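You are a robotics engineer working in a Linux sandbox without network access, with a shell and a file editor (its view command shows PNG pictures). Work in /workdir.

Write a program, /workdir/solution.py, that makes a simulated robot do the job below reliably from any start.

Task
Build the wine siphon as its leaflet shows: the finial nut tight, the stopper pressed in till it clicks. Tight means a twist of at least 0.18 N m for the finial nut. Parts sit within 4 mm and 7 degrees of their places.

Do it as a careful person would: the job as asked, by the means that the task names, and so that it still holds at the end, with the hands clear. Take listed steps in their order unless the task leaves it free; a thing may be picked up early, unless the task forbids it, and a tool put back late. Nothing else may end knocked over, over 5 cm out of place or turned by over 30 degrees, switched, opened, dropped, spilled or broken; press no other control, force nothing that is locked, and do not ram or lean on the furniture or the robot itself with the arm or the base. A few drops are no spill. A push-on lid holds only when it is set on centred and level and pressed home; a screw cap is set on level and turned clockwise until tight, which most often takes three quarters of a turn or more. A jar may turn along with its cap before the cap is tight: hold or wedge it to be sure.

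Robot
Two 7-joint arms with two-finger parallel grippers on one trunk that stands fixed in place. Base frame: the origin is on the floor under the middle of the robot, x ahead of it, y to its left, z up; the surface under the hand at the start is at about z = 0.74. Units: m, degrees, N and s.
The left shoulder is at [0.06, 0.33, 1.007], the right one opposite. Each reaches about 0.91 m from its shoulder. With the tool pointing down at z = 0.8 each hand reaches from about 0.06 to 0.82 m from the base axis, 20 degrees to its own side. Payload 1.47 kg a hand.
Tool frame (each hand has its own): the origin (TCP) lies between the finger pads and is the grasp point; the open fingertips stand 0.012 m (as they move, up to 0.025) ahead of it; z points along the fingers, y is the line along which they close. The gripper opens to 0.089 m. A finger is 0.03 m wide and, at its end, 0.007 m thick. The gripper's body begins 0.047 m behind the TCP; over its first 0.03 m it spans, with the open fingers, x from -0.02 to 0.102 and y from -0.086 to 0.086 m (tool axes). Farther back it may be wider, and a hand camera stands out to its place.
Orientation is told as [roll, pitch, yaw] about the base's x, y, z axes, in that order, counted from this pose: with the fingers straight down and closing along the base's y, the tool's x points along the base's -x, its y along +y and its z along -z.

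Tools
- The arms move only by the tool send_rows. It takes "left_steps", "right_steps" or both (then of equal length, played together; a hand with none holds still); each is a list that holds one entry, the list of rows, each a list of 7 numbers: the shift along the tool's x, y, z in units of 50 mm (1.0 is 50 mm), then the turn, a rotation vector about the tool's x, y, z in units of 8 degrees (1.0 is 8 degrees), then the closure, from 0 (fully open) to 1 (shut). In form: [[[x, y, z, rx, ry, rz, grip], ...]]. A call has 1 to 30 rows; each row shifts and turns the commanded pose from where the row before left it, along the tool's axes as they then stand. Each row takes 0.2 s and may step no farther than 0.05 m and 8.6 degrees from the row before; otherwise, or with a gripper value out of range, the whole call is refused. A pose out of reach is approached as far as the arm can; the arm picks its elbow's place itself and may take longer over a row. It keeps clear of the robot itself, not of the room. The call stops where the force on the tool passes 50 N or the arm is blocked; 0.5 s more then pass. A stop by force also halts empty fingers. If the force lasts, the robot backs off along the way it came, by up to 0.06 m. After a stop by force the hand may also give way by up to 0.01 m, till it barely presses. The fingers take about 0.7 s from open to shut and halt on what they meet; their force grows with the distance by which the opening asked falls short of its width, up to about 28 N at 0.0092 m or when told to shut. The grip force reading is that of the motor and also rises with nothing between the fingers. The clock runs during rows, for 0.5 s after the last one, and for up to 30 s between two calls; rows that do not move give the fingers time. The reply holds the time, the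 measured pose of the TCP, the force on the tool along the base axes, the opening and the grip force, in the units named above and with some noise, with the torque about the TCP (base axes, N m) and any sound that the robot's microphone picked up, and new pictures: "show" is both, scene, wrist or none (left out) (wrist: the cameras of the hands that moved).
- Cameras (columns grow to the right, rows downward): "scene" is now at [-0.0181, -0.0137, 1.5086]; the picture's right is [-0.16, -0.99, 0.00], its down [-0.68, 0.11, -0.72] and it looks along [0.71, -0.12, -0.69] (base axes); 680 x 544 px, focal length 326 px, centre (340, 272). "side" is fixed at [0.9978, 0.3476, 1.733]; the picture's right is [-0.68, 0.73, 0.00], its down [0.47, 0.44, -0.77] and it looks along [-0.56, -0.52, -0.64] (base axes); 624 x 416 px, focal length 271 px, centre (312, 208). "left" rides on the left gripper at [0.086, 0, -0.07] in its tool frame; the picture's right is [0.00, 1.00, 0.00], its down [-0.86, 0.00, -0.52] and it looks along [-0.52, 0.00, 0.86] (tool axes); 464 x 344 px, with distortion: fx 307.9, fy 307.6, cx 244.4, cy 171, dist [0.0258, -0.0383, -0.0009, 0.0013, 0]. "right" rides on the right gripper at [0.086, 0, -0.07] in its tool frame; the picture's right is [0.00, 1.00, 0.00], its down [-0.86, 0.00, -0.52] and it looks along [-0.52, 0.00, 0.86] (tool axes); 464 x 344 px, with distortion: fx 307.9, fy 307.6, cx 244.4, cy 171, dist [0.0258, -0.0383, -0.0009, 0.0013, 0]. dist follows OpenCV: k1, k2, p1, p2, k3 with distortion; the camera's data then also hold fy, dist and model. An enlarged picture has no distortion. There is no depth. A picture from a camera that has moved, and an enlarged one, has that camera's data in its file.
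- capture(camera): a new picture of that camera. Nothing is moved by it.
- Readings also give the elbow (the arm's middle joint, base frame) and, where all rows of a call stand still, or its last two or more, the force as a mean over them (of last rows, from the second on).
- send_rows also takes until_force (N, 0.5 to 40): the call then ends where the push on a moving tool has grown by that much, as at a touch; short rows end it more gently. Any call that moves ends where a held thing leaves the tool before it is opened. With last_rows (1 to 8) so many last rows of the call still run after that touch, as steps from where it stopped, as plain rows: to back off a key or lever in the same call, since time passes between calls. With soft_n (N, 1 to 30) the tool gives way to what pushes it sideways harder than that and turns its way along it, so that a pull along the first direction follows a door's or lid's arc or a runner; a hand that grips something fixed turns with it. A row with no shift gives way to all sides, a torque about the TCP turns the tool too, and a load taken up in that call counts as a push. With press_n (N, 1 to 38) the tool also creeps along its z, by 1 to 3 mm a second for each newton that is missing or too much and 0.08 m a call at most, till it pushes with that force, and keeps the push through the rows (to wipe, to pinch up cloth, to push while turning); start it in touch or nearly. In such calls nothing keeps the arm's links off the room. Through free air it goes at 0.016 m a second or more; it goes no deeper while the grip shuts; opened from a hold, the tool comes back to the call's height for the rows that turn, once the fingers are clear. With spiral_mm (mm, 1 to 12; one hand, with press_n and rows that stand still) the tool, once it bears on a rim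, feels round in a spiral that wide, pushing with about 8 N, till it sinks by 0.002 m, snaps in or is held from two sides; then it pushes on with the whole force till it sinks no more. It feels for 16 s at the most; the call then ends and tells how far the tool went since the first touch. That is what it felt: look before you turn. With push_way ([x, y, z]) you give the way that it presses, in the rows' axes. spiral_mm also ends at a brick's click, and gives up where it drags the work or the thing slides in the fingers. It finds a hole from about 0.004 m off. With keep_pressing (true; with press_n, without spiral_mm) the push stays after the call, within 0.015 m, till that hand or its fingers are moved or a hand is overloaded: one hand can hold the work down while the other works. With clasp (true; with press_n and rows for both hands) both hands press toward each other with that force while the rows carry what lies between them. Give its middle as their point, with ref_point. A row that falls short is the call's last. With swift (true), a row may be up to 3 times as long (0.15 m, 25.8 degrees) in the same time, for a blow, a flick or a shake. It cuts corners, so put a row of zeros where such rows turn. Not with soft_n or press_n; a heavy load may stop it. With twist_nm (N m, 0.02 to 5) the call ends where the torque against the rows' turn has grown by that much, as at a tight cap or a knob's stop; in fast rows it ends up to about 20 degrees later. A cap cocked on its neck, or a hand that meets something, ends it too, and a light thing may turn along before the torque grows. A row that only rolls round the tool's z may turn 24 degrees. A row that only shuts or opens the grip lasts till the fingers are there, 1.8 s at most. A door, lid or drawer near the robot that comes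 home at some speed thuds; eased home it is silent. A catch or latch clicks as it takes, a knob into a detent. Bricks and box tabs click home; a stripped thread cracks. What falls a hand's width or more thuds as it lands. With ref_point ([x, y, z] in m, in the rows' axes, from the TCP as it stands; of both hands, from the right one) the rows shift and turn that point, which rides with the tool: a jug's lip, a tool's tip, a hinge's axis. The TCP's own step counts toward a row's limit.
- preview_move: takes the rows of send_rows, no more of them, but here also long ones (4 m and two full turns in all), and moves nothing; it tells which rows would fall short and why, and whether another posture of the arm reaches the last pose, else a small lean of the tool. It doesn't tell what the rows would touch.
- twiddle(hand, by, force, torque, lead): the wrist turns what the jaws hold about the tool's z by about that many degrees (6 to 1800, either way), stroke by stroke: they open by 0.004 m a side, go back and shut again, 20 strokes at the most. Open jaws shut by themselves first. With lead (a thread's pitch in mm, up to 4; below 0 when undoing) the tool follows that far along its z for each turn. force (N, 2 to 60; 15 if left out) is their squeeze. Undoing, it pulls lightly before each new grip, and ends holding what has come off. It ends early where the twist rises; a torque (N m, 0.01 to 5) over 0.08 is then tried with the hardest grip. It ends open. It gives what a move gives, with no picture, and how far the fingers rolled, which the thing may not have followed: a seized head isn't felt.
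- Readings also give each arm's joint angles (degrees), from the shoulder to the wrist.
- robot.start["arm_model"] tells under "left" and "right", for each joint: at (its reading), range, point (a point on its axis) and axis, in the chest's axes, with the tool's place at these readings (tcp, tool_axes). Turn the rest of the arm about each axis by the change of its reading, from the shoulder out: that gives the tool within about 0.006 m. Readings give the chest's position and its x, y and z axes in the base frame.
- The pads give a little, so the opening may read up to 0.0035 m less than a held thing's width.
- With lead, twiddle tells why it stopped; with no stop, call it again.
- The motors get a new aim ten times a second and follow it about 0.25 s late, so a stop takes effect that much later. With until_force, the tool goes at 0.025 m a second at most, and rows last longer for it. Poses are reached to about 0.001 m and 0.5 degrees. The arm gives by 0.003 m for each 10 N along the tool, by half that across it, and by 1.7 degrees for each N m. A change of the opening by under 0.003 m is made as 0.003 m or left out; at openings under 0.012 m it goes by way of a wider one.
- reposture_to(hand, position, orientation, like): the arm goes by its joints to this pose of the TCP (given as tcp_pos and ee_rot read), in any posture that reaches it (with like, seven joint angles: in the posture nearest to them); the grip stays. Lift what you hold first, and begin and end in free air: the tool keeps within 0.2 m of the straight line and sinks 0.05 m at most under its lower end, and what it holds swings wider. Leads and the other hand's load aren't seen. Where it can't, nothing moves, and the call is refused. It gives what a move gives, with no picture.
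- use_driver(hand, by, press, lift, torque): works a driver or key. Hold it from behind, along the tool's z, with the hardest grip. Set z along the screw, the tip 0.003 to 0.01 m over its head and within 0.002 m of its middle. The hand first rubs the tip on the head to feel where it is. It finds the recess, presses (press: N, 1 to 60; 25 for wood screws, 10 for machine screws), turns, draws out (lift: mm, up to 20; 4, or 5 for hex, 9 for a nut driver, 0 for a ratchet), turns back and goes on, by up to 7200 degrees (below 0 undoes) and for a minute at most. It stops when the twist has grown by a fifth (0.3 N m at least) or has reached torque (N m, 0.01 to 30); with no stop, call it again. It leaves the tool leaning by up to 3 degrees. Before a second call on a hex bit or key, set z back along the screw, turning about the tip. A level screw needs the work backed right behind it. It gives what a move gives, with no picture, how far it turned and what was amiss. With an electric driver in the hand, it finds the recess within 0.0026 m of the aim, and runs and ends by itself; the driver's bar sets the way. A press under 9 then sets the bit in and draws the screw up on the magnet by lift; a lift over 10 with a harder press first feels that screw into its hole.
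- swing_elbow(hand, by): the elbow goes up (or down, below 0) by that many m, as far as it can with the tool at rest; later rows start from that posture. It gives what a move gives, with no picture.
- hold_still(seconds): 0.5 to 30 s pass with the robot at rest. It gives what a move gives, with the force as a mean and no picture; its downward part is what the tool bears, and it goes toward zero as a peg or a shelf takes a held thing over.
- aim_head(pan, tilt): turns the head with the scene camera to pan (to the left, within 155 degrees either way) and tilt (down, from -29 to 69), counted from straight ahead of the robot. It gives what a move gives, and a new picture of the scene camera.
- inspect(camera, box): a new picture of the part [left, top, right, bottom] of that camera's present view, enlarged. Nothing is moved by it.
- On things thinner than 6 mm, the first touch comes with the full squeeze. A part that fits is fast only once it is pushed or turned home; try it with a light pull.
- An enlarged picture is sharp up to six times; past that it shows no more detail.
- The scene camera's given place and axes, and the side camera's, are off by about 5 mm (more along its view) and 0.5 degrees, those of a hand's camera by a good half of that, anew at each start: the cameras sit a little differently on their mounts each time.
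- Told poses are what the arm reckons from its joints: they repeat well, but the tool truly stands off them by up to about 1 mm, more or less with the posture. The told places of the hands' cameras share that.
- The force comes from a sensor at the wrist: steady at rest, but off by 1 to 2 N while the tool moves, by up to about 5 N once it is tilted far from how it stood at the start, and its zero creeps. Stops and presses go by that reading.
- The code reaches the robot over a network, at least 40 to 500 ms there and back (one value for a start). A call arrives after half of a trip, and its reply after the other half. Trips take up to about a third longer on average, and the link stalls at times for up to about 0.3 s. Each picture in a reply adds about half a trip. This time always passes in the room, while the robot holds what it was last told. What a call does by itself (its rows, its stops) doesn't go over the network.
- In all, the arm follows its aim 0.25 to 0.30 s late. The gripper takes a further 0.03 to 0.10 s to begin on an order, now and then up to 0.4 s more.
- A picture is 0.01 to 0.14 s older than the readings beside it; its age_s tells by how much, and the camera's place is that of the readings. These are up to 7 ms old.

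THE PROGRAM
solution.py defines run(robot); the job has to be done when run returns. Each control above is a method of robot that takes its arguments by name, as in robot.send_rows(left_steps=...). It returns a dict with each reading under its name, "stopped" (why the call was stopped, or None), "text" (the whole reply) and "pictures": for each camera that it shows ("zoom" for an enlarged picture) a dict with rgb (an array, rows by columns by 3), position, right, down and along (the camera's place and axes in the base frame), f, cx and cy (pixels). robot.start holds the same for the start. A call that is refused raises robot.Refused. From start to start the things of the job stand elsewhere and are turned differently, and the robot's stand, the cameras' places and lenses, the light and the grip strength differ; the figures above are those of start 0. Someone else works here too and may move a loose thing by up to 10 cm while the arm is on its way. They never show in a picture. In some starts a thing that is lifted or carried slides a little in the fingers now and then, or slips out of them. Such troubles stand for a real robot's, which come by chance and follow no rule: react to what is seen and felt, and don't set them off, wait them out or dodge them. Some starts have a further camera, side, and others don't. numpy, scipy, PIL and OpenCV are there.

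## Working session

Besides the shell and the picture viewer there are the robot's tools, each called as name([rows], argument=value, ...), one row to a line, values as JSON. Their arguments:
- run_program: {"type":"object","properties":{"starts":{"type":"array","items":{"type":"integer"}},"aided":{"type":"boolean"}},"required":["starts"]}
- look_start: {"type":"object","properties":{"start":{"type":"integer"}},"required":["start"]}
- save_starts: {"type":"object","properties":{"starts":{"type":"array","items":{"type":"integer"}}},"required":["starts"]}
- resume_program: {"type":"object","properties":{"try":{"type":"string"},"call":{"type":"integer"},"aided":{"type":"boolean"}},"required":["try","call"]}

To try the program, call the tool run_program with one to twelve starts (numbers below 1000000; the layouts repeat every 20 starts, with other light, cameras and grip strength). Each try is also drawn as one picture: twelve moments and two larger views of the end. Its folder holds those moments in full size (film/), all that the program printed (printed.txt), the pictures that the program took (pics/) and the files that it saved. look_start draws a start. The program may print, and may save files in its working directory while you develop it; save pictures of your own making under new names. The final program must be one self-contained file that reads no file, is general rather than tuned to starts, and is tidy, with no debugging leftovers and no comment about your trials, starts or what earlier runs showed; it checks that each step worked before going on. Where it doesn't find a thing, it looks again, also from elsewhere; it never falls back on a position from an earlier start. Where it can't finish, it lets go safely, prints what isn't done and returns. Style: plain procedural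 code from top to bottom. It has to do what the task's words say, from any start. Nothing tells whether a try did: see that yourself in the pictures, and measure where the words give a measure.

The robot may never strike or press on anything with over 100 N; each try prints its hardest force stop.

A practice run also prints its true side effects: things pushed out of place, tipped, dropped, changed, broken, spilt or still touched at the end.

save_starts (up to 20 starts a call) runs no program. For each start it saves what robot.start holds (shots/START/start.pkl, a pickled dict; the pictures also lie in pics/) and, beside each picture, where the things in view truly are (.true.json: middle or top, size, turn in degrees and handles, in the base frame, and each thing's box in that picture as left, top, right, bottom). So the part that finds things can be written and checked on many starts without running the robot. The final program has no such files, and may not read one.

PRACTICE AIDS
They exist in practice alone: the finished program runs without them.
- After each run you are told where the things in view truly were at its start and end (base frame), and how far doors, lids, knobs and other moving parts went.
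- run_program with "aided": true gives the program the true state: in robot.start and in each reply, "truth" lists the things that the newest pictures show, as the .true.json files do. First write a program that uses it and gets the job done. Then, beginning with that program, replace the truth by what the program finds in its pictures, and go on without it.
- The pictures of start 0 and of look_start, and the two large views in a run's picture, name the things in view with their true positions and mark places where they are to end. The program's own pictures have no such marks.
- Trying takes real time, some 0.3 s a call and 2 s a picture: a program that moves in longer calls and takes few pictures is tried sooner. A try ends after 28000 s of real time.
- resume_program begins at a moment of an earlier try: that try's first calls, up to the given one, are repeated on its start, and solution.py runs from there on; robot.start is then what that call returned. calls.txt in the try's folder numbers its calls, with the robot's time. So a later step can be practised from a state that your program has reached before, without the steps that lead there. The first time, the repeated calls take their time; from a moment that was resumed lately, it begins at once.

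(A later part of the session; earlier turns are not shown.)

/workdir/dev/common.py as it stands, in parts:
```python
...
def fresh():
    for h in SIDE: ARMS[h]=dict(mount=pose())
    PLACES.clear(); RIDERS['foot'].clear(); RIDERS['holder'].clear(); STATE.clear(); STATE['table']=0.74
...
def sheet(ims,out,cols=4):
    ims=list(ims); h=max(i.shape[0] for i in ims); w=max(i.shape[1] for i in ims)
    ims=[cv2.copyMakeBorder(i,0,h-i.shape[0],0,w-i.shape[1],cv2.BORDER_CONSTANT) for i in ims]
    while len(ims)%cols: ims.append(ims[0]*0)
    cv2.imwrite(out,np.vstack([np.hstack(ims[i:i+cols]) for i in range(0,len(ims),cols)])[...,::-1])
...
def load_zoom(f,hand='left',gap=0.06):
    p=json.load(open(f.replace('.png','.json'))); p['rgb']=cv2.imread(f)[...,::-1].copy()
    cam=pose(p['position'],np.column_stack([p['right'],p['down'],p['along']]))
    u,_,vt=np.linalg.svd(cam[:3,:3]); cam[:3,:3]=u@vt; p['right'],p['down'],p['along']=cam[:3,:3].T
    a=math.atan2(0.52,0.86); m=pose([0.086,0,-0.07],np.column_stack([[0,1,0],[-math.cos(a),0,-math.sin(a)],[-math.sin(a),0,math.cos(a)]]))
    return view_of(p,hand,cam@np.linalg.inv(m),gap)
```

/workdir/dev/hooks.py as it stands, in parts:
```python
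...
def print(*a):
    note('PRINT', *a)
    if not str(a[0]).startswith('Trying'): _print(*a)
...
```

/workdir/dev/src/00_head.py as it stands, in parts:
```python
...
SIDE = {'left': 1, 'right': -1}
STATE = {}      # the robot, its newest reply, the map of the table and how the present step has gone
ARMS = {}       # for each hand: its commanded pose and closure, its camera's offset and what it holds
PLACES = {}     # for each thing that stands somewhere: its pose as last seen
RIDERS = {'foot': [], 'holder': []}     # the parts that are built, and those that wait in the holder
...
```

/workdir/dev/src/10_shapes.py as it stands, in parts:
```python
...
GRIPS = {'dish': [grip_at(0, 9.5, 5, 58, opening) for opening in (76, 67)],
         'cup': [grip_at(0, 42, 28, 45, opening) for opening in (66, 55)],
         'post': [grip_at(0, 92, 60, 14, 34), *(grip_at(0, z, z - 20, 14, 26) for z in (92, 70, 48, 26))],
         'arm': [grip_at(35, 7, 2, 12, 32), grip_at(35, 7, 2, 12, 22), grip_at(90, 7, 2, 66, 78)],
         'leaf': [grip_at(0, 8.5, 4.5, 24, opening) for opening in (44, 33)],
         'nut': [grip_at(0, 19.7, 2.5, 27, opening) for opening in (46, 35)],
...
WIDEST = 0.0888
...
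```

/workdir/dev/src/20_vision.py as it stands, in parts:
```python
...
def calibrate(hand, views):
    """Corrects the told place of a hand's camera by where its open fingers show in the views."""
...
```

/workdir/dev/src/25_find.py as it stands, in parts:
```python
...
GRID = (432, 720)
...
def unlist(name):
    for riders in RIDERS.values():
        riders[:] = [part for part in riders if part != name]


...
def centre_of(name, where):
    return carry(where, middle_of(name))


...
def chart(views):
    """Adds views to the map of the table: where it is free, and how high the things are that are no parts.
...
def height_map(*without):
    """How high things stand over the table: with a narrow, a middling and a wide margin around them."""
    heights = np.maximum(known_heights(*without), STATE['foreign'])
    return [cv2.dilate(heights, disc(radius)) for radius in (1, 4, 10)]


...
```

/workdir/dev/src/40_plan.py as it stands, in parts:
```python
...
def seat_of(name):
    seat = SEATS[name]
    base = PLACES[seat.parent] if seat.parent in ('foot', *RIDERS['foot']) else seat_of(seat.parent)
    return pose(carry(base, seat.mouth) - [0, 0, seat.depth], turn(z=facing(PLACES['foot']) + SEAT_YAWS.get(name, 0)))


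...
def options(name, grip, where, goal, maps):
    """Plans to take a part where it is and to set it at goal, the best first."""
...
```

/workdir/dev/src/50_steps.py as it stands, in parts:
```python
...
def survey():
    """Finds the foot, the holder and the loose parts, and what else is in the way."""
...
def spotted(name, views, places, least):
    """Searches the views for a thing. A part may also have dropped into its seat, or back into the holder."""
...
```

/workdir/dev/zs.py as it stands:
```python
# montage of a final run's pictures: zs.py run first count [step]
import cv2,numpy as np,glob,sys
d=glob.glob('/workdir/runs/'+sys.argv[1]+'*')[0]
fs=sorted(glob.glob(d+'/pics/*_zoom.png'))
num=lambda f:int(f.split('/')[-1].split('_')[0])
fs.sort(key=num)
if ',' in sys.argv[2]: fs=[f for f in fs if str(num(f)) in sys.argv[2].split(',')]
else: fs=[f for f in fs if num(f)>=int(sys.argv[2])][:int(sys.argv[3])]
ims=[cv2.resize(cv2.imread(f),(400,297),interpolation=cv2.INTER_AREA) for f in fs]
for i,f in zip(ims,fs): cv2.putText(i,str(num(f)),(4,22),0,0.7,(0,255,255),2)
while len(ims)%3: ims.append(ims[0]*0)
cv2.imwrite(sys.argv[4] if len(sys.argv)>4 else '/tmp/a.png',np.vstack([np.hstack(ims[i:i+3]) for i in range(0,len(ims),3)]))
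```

View /tmp/a.png

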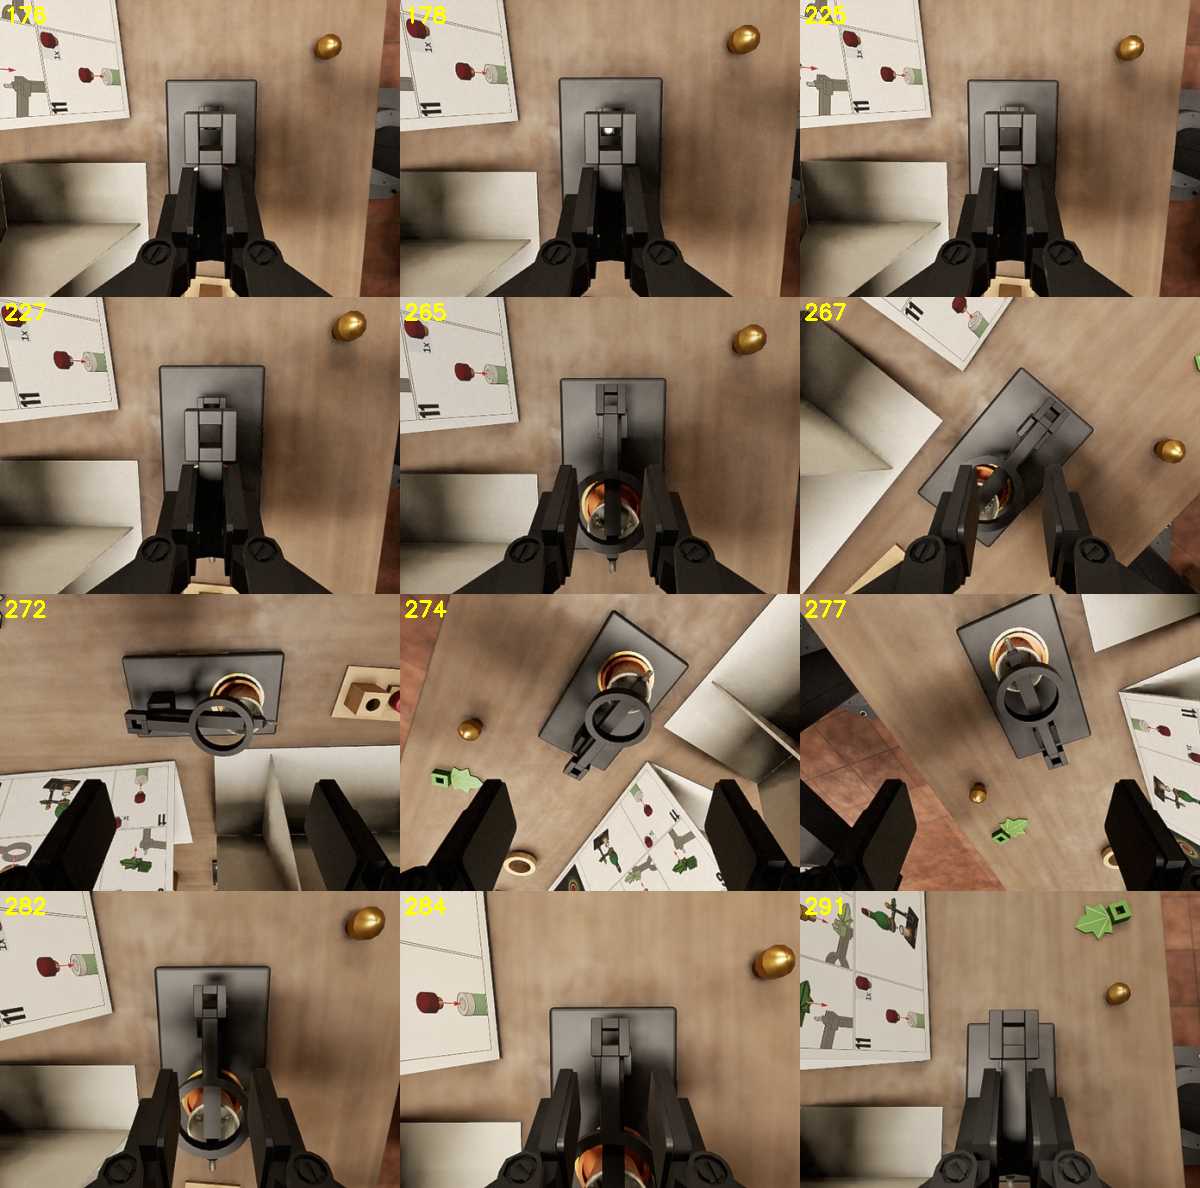

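```bash
cd /workdir/dev; ls ../runs/025_start305/pics | grep zoom.png | cut -d_ -f1 | sort -n | tr '\n' ' '; python3 zs.py 025_start305 33 15; echo; ls ../runs/025_start309/pics | grep zoom.png | cut -d_ -f1 | sort -n | tr '\n' ' '
```

```text
007 009 013 016 020 022 026 029 034 037 042 045 047 050 052 055 062 064 069 071 074 078 080 087 094 099 101 103 107 109 111 114 117 119 122 124 128 130 132 137 139 141 146 148 150 154 156 165 167 172 177 179 188 190 197 202 204 212 214 222 225 227 234 237 244 247 249 257 259 265 270 272 274 278 281 283 287 289 291 296 298 300 304 306 308 313 315 317 321 323 326 330 332 334 339 341 343 347 349 351 356 358 360 
006 009 013 015 019 022 026 028 034 037 045 057 062 065 076 078 084 089 091 100 102 109 114 116 127 129 135 140 142 151 153 161 164 167 178 180 182 186 188 196 198 204 210 212 219 221 242 245 248 252 254 256 258 260 263 269 271 274 280 282 285 291 294 296 303 305 307 314 316 318 325 327 329 340 342 344 350 353 355 361 363 365 372 374 376 
```

View /tmp/a.png

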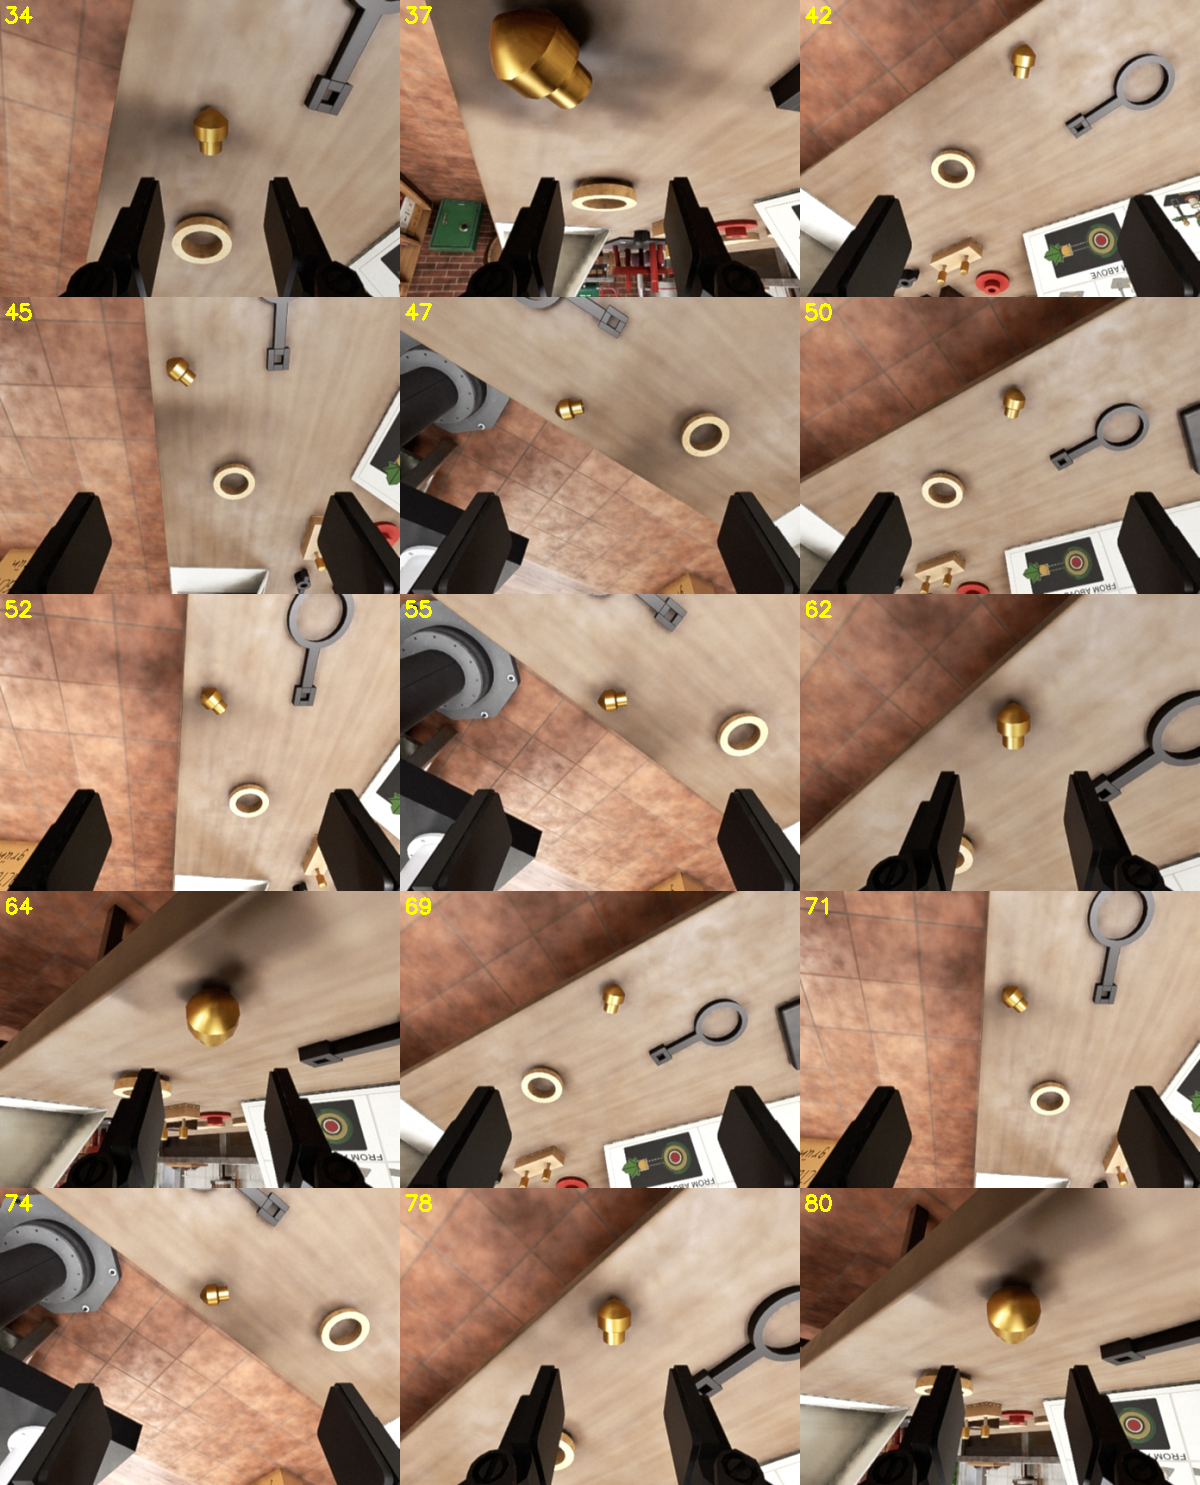

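```bash
cd /workdir/dev; python3 zs.py 025_start305 80 12; sed -n 55,110p ../runs/025_start305/calls.txt | awk '{printf "%s:%s:%s ", $1,$2,substr($4,1,4)}'
```

```text
55:155.1:insp 56:158.8:send 57:159.1:insp 58:168.9:prev 59:173.6:send 60:173.9:insp 61:176.9:send 62:177.2:insp 63:179.5:send 64:183.3:send 65:185.0:send 66:189.6:send 67:189.9:insp 68:192.4:send 69:195.7:send 70:197.2:send 71:200.4:send 72:203.8:send 73:204.1:insp 74:205.8:send 75:208.9:send 76:211.5:send 77:211.8:insp 78:215.3:send 79:215.6:insp 80:219.1:send 81:219.5:insp 82:231.7:send 83:234.3:send 84:234.6:insp 85:238.1:send 86:238.5:insp 87:241.6:send 88:241.9:insp 89:245.4:send 90:245.7:insp 91:249.1:send 92:251.6:send 93:251.9:insp 94:255.4:send 95:255.7:insp 96:258.8:send 97:259.1:insp 98:262.6:send 99:262.9:insp 100:266.2:send 101:300.3:send 102:300.6:insp 103:304.2:send 104:304.5:insp 105:308.1:send 106:308.4:insp 107:315.8:send 108:318.9:send 109:323.8:send 110:324.1:insp 
```

View /tmp/a.png

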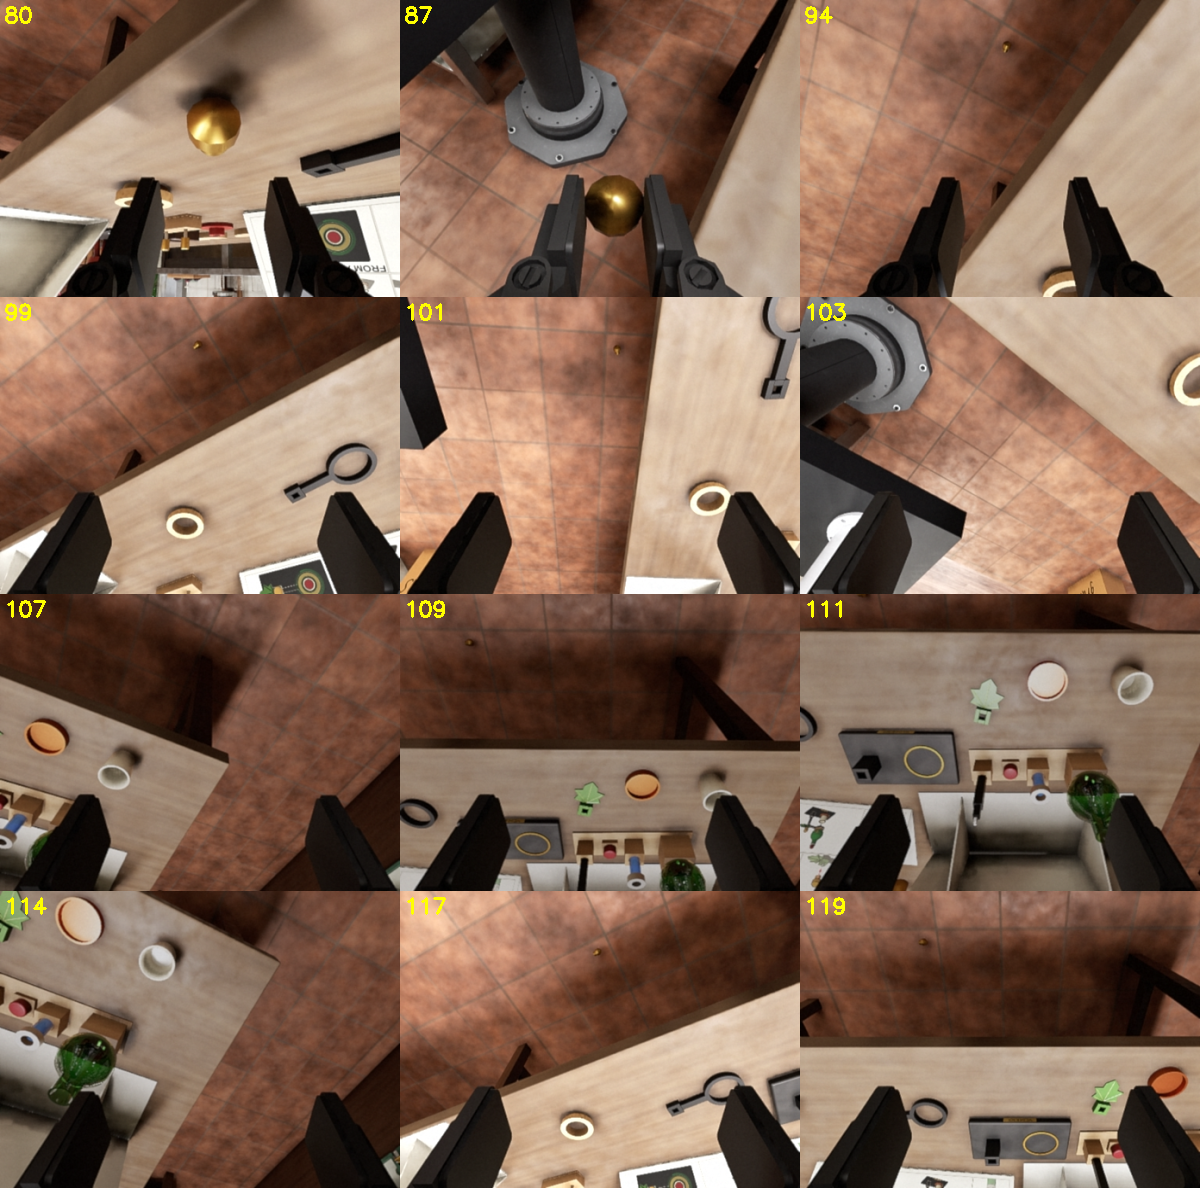

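```bash
cd /workdir/dev; python3 zs.py 025_start309 242 18; sed -n 200,330p ../runs/025_start309/calls.txt | awk '{printf "%s:%s:%s ", $1,$2,substr($4,1,4)}'
```

```text
200:596.9:send 201:599.9:send 202:600.1:insp 203:601.4:prev 204:605.7:send 205:605.9:insp 206:608.2:send 207:608.4:insp 208:610.0:send 209:613.0:send 210:615.7:send 211:615.9:insp 212:619.2:send 213:619.5:insp 214:622.9:send 215:623.1:insp 216:631.0:send 217:631.2:insp 218:634.6:send 219:634.8:insp 220:638.2:send 221:638.4:insp 222:653.3:send 223:657.6:send 224:662.4:send 225:664.8:send 226:667.9:send 227:668.1:insp 228:671.5:send 229:671.7:insp 230:675.0:send 231:675.2:insp 232:690.2:send 233:694.7:send 234:699.5:send 235:701.9:send 236:705.0:send 237:705.3:insp 238:708.7:send 239:709.0:insp 240:712.3:send 241:712.5:insp 242:731.8:send 243:736.3:send 244:741.1:send 245:743.5:send 246:746.6:send 247:746.8:insp 248:750.2:send 249:750.4:insp 250:753.8:send 251:754.0:insp 252:779.9:send 253:784.1:send 254:789.0:send 255:791.3:send 256:794.5:send 257:794.7:insp 258:798.1:send 259:798.3:insp 260:801.6:send 261:801.9:insp 262:821.9:send 263:826.4:send 264:831.2:send 265:833.6:send 266:836.8:send 267:837.0:insp 268:840.4:send 269:840.6:insp 270:844.0:send 271:844.2:insp 272:864.1:send 273:868.4:send 274:873.2:send 275:875.6:send 276:878.8:send 277:879.0:insp 278:882.3:send 279:882.6:insp 280:886.0:send 281:886.2:insp 282:897.9:send 283:899.2:hold 284:901.0:send 285:903.2:repo 286:916.4:send 287:920.8:send 288:925.5:send 289:927.9:send 290:931.0:send 291:931.2:insp 292:934.6:send 293:934.8:insp 294:938.2:send 295:938.4:insp 296:958.4:send 297:962.8:send 298:967.6:send 299:969.9:send 300:973.0:send 301:973.3:insp 302:976.6:send 303:976.9:insp 304:980.2:send 305:980.4:insp 306:994.7:send 307:999.1:send 308:1003.9:send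 309:1006.2:send 310:1009.3:send 311:1009.5:insp 312:1012.9:send 313:1013.1:insp 314:1016.5:send 315:1016.7:insp 316:1031.5:send 317:1035.8:send 318:1040.6:send 319:1043.0:send 320:1046.0:send 321:1046.2:insp 322:1049.6:send 323:1049.8:insp 324:1053.2:send 325:1053.4:insp 326:1070.0:send 327:1074.2:send 328:1079.0:send 329:1081.4:send 330:1085.5:send 
```

View /tmp/a.png

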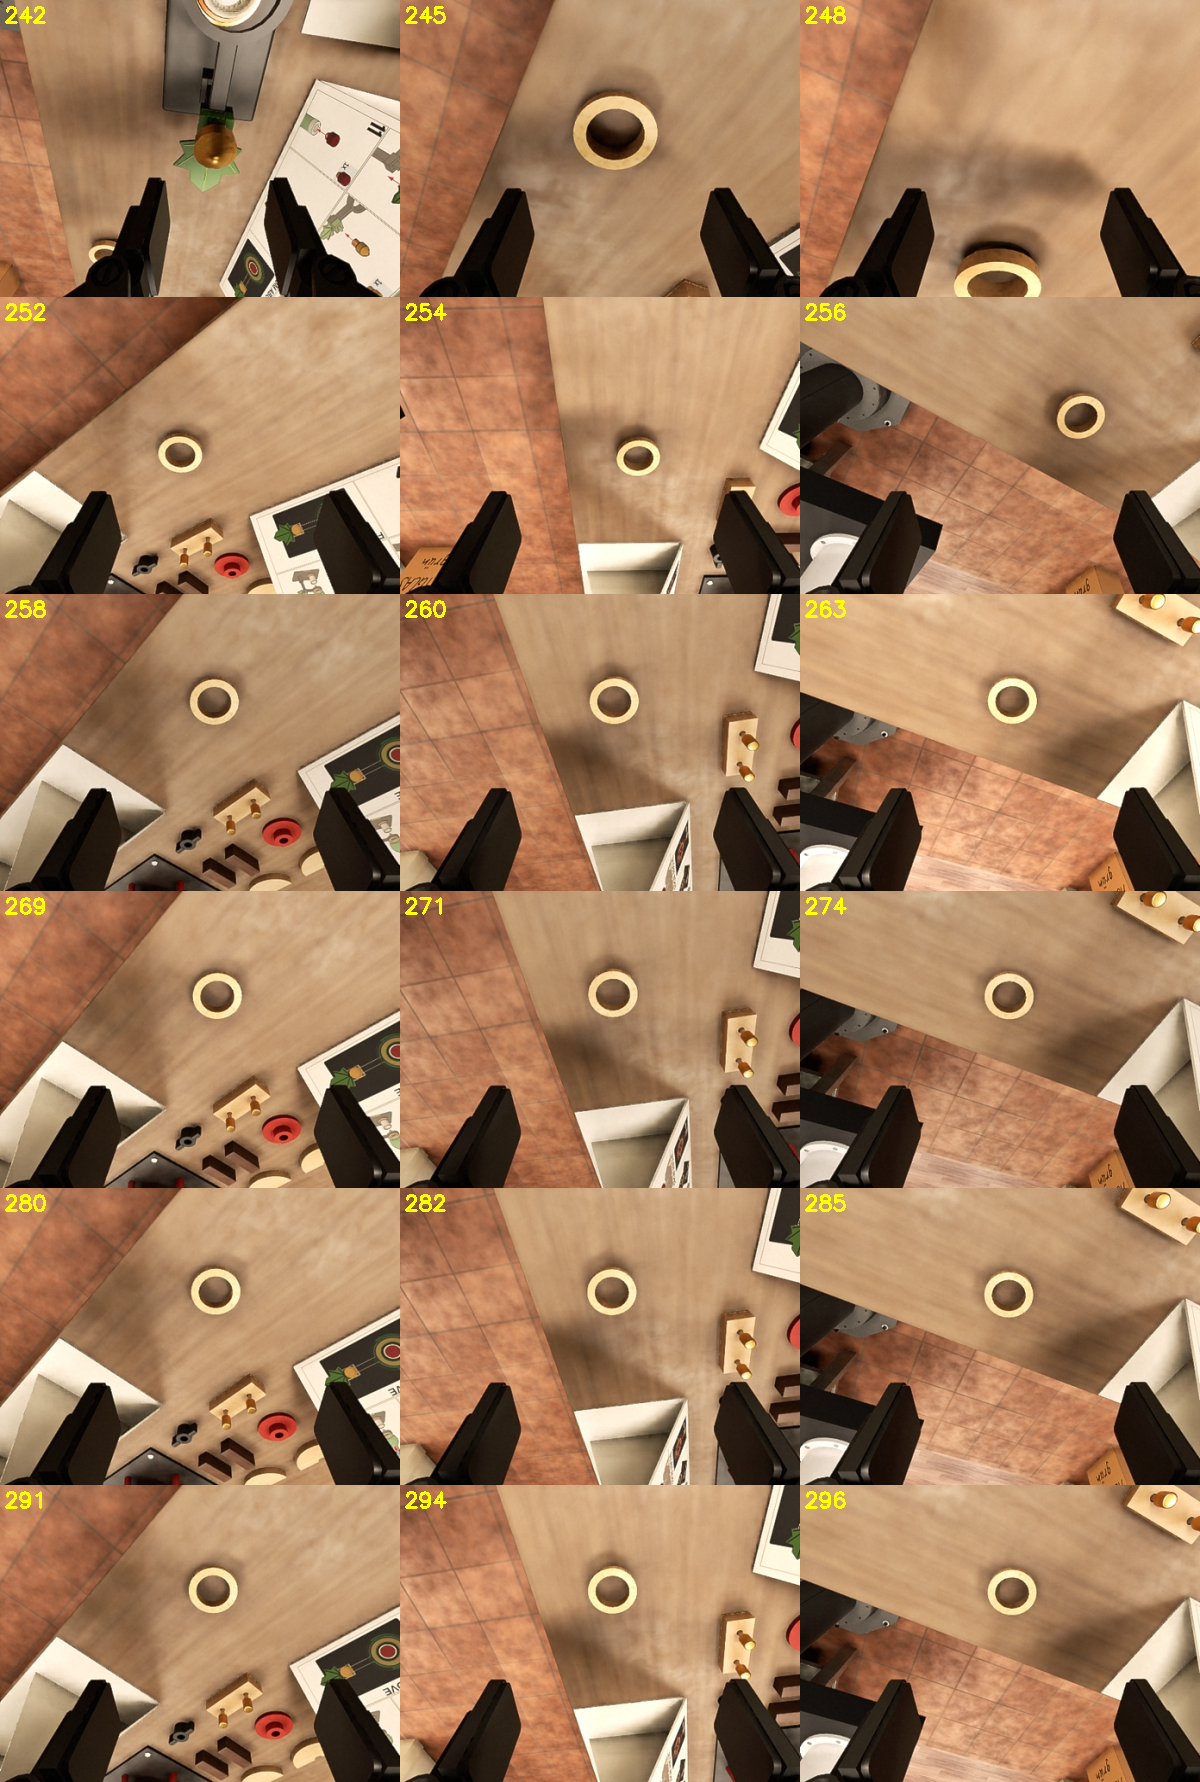

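```bash
cd /workdir/dev; cat ../runs/025_start309/pics/258_zoom.json; cat > replay.py <<'E'
exec(open('/workdir/dev/common.py').read())
def zooms(run):
    d=glob.glob('/workdir/runs/'+run+'*')[0]
    return {int(f.split('/')[-1].split('_')[0]):f for f in glob.glob(d+'/pics/*_zoom.png')}
def survey_of(run):
    global overview
    fresh(); Z=zooms(run); first=[Z[k] for k in sorted(Z)[:8]]
    for h in SIDE: ARMS[h].update(holds=None,closure=0.0)
    V={'left':[load_zoom(f,'left',WIDEST) for f in first[:4]],'right':[load_zoom(f,'right',WIDEST) for f in first[4:]]}
    for h in SIDE: calibrate(h,V[h])
    views=V['left']+V['right']; overview=lambda spots:list(views)
    survey(); return Z,views
def chart_image(extra=()):
    bare,under,shown,past=STATE['seen']
    im=np.zeros((*GRID,3),np.uint8); im[shown]=(60,60,60); im[bare]=(150,120,80); im[STATE['free']&~bare]=(120,160,90); im[under]=(60,90,220)
    f=STATE['foreign']; im[f>0]=np.dstack([np.clip(100+f*550,0,255),0*f+40,0*f+40])[f>0]
    return im[::-1,::-1].copy()
E
cat > t1.py <<'E'
exec(open('/workdir/dev/replay.py').read())
Z,views=survey_of('025_start309'); ims=[chart_image()]
for n in ['dish','cup','post','arm','leaf','nut']: PLACES[n]=seat_of(n); unlist(n); RIDERS['foot'].append(n)
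for ks in ([252,254,256],[258,260,263],[269,271,274]):
    V=[load_zoom(Z[k],'right',WIDEST) for k in ks]
    print(spotted('cork',V,[centre_of('cork',PLACES['cork'])[:2]],0.75)); print(PLACES['cork'].round(3))
chart(V); ims.append(chart_image())
print(len(options('cork',GRIPS['cork'][0],PLACES['cork'],seat_of('cork'),height_map('cork'))))
Z,views=survey_of('025_start305'); ims.append(chart_image())
sheet(ims,'/tmp/a.png',2)
E
OMP_NUM_THREADS=1 python3 t1.py
```

```text
{"position": [0.4379, -0.4085, 1.0582], "right": [0.709, 0.7052, -0.0041], "down": [0.6041, -0.6044, 0.5194], "along": [0.3638, -0.3708, -0.8545], "f": 304.9, "cx": 245.8, "cy": 172.4, "age_s": 0.05}mount left 0.75 [-0.8 -2.  -0.4]
mount right 0.76 [-3.  -0.2 -0.5]
find foot [[1.18, 0.78], [0.77, 0.36], [0.76, 0.49]] [ 0.63 -0.04  0.74]
find holder [[1.02, 0.71], [0.68, 0.37], [0.41, 0.2]] [0.58 0.26 0.74]
find cork [[1.52, 0.83], [0.92, 0.5], [0.68, 0.29]] [ 0.49 -0.42  0.74]
find arm [[1.26, 0.76], [0.98, 0.6], [0.93, 0.57]] [ 0.62 -0.37  0.74]
find cup [[1.17, 0.63], [0.74, 0.44], [0.35, 0.11]] [ 0.49 -0.03  0.74]
find leaf [[1.08, 0.67], [0.58, 0.17], [0.35, 0.05]] [ 0.47 -0.13  0.74]
find dish [[1.13, 0.63], [0.49, 0.12], [0.35, 0.1]] [0.52 0.07 0.74]
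find nut [[0.88, 0.49], [0.73, 0.35], [0.45, 0.14]] [ 0.65 -0.2   0.75]
depth left [-4.6 -1.8 -1.1 -0.4 -0.4 -0.3 -0.3 -0.2  0.3  1.   1.1  1.4  1.4]
depth right [-7.1 -3.8 -3.7 -3.5 -3.  -2.8 -2.4 -2.2 -2.  -1.5 -1.5 -1.5 -1.5 -1.4 -1.3 -1.3]
fallen cork [(1.81, [0.528, -0.499, 0.749], 0), (1.66, [0.528, -0.499, 0.749], 1)] [0.25]
True
[[ 1.   -0.01  0.    0.53]
 [ 0.01  1.    0.   -0.5 ]
 [-0.   -0.    1.    0.74]
 [ 0.    0.    0.    1.  ]]
fallen cork [(1.76, [0.528, -0.498, 0.749], 0), (1.62, [0.528, -0.499, 0.749], 1)] [0.25]
True
[[ 1.   -0.01  0.    0.53]
 [ 0.01  1.    0.   -0.5 ]
 [-0.   -0.    1.    0.74]
 [ 0.    0.    0.    1.  ]]
fallen cork [(1.78, [0.528, -0.493, 0.749], 0), (1.63, [0.528, -0.493, 0.749], 1)] [0.25]
True
[[ 1.   -0.03  0.    0.53]
 [ 0.03  1.    0.   -0.49]
 [-0.   -0.    1.    0.74]
 [ 0.    0.    0.    1.  ]]Traceback (most recent call last):
  File "/workdir/dev/t1.py", line 8, in <module>
    print(len(options('cork',GRIPS['cork'][0],PLACES['cork'],seat_of('cork'),height_map('cork'))))
              ~~~~~~~^^^^^^^^^^^^^^^^^^^^^^^^^^^^^^^^^^^^^^^^^^^^^^^^^^^^^^^^^^^^^^^^^^^^^^^^^^^
  File "solution", line 1110, in options
KeyError: 'failed'
```

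View /tmp/a.png

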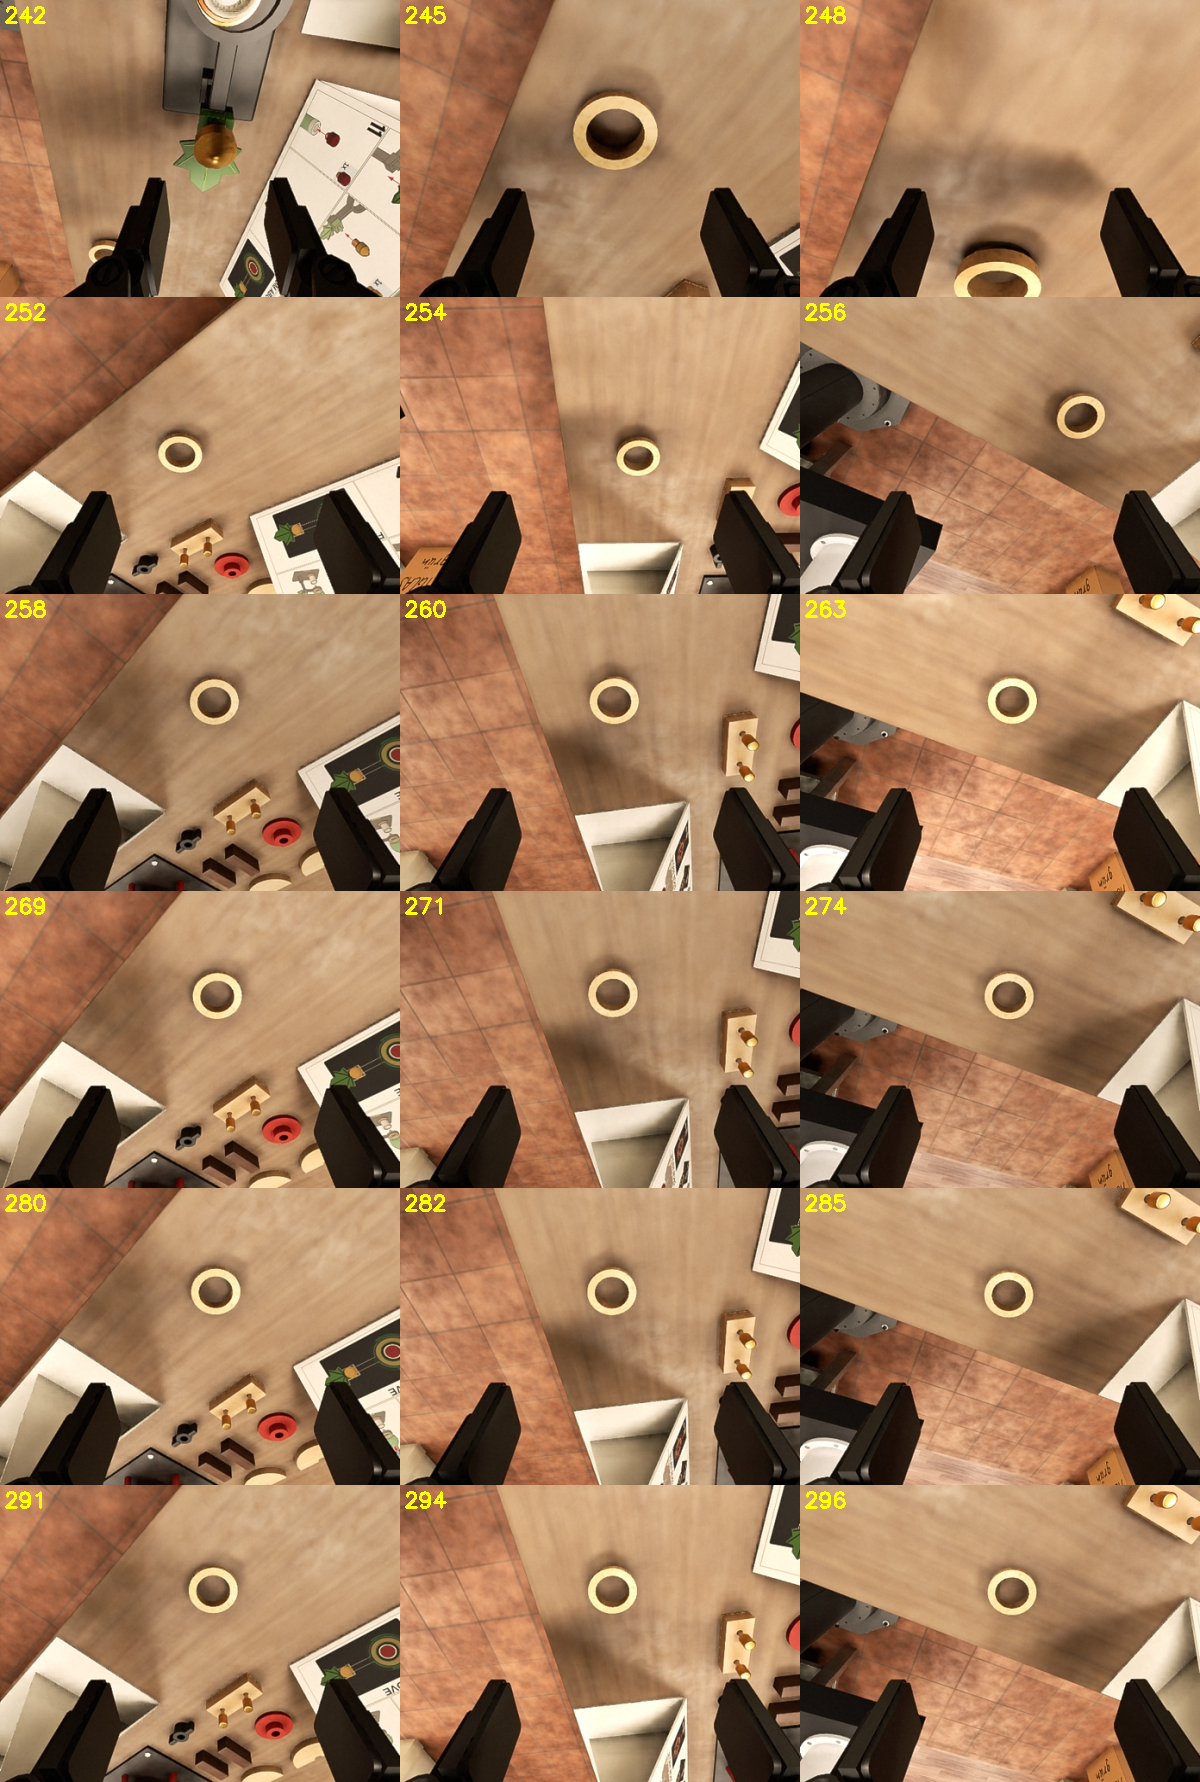

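```bash
cd /workdir/dev; sed -i "s/^    for h in SIDE: ARMS\[h\].update(holds=None,closure=0.0)/    STATE['failed']=[]\n    for h in SIDE: ARMS[h].update(holds=None,closure=0.0)/" replay.py; rm /tmp/a.png; OMP_NUM_THREADS=1 python3 t1.py | grep -v "^find\|^ \[\|^\[\["
```

```text
mount left 0.75 [-0.8 -2.  -0.4]
mount right 0.76 [-3.  -0.2 -0.5]
depth left [-4.6 -1.8 -1.1 -0.4 -0.4 -0.3 -0.3 -0.2  0.3  1.   1.1  1.4  1.4]
depth right [-7.1 -3.8 -3.7 -3.5 -3.  -2.8 -2.4 -2.2 -2.  -1.5 -1.5 -1.5 -1.5 -1.4 -1.3 -1.3]
fallen cork [(1.81, [0.528, -0.499, 0.749], 0), (1.66, [0.528, -0.499, 0.749], 1)] [0.25]
True
fallen cork [(1.76, [0.528, -0.498, 0.749], 0), (1.62, [0.528, -0.499, 0.749], 1)] [0.25]
True
fallen cork [(1.78, [0.528, -0.493, 0.749], 0), (1.63, [0.528, -0.493, 0.749], 1)] [0.25]
True
1334
mount left 0.77 [ 1.7 -2.7  0.2]
mount right 0.79 [-0.8  1.1  6.7]
depth left [-7.2 -5.2 -2.7 -2.6 -2.6 -2.6 -2.5 -2.5 -1.8 -1.8 -0.7 -0.6 -0.6 -0.3  1. ]
depth right [-7.3 -3.  -2.4 -2.2 -2.  -1.7 -1.5 -1.5 -1.2 -1.2 -1.2 -0.4 -0.4 -0.4 -0.4]
```

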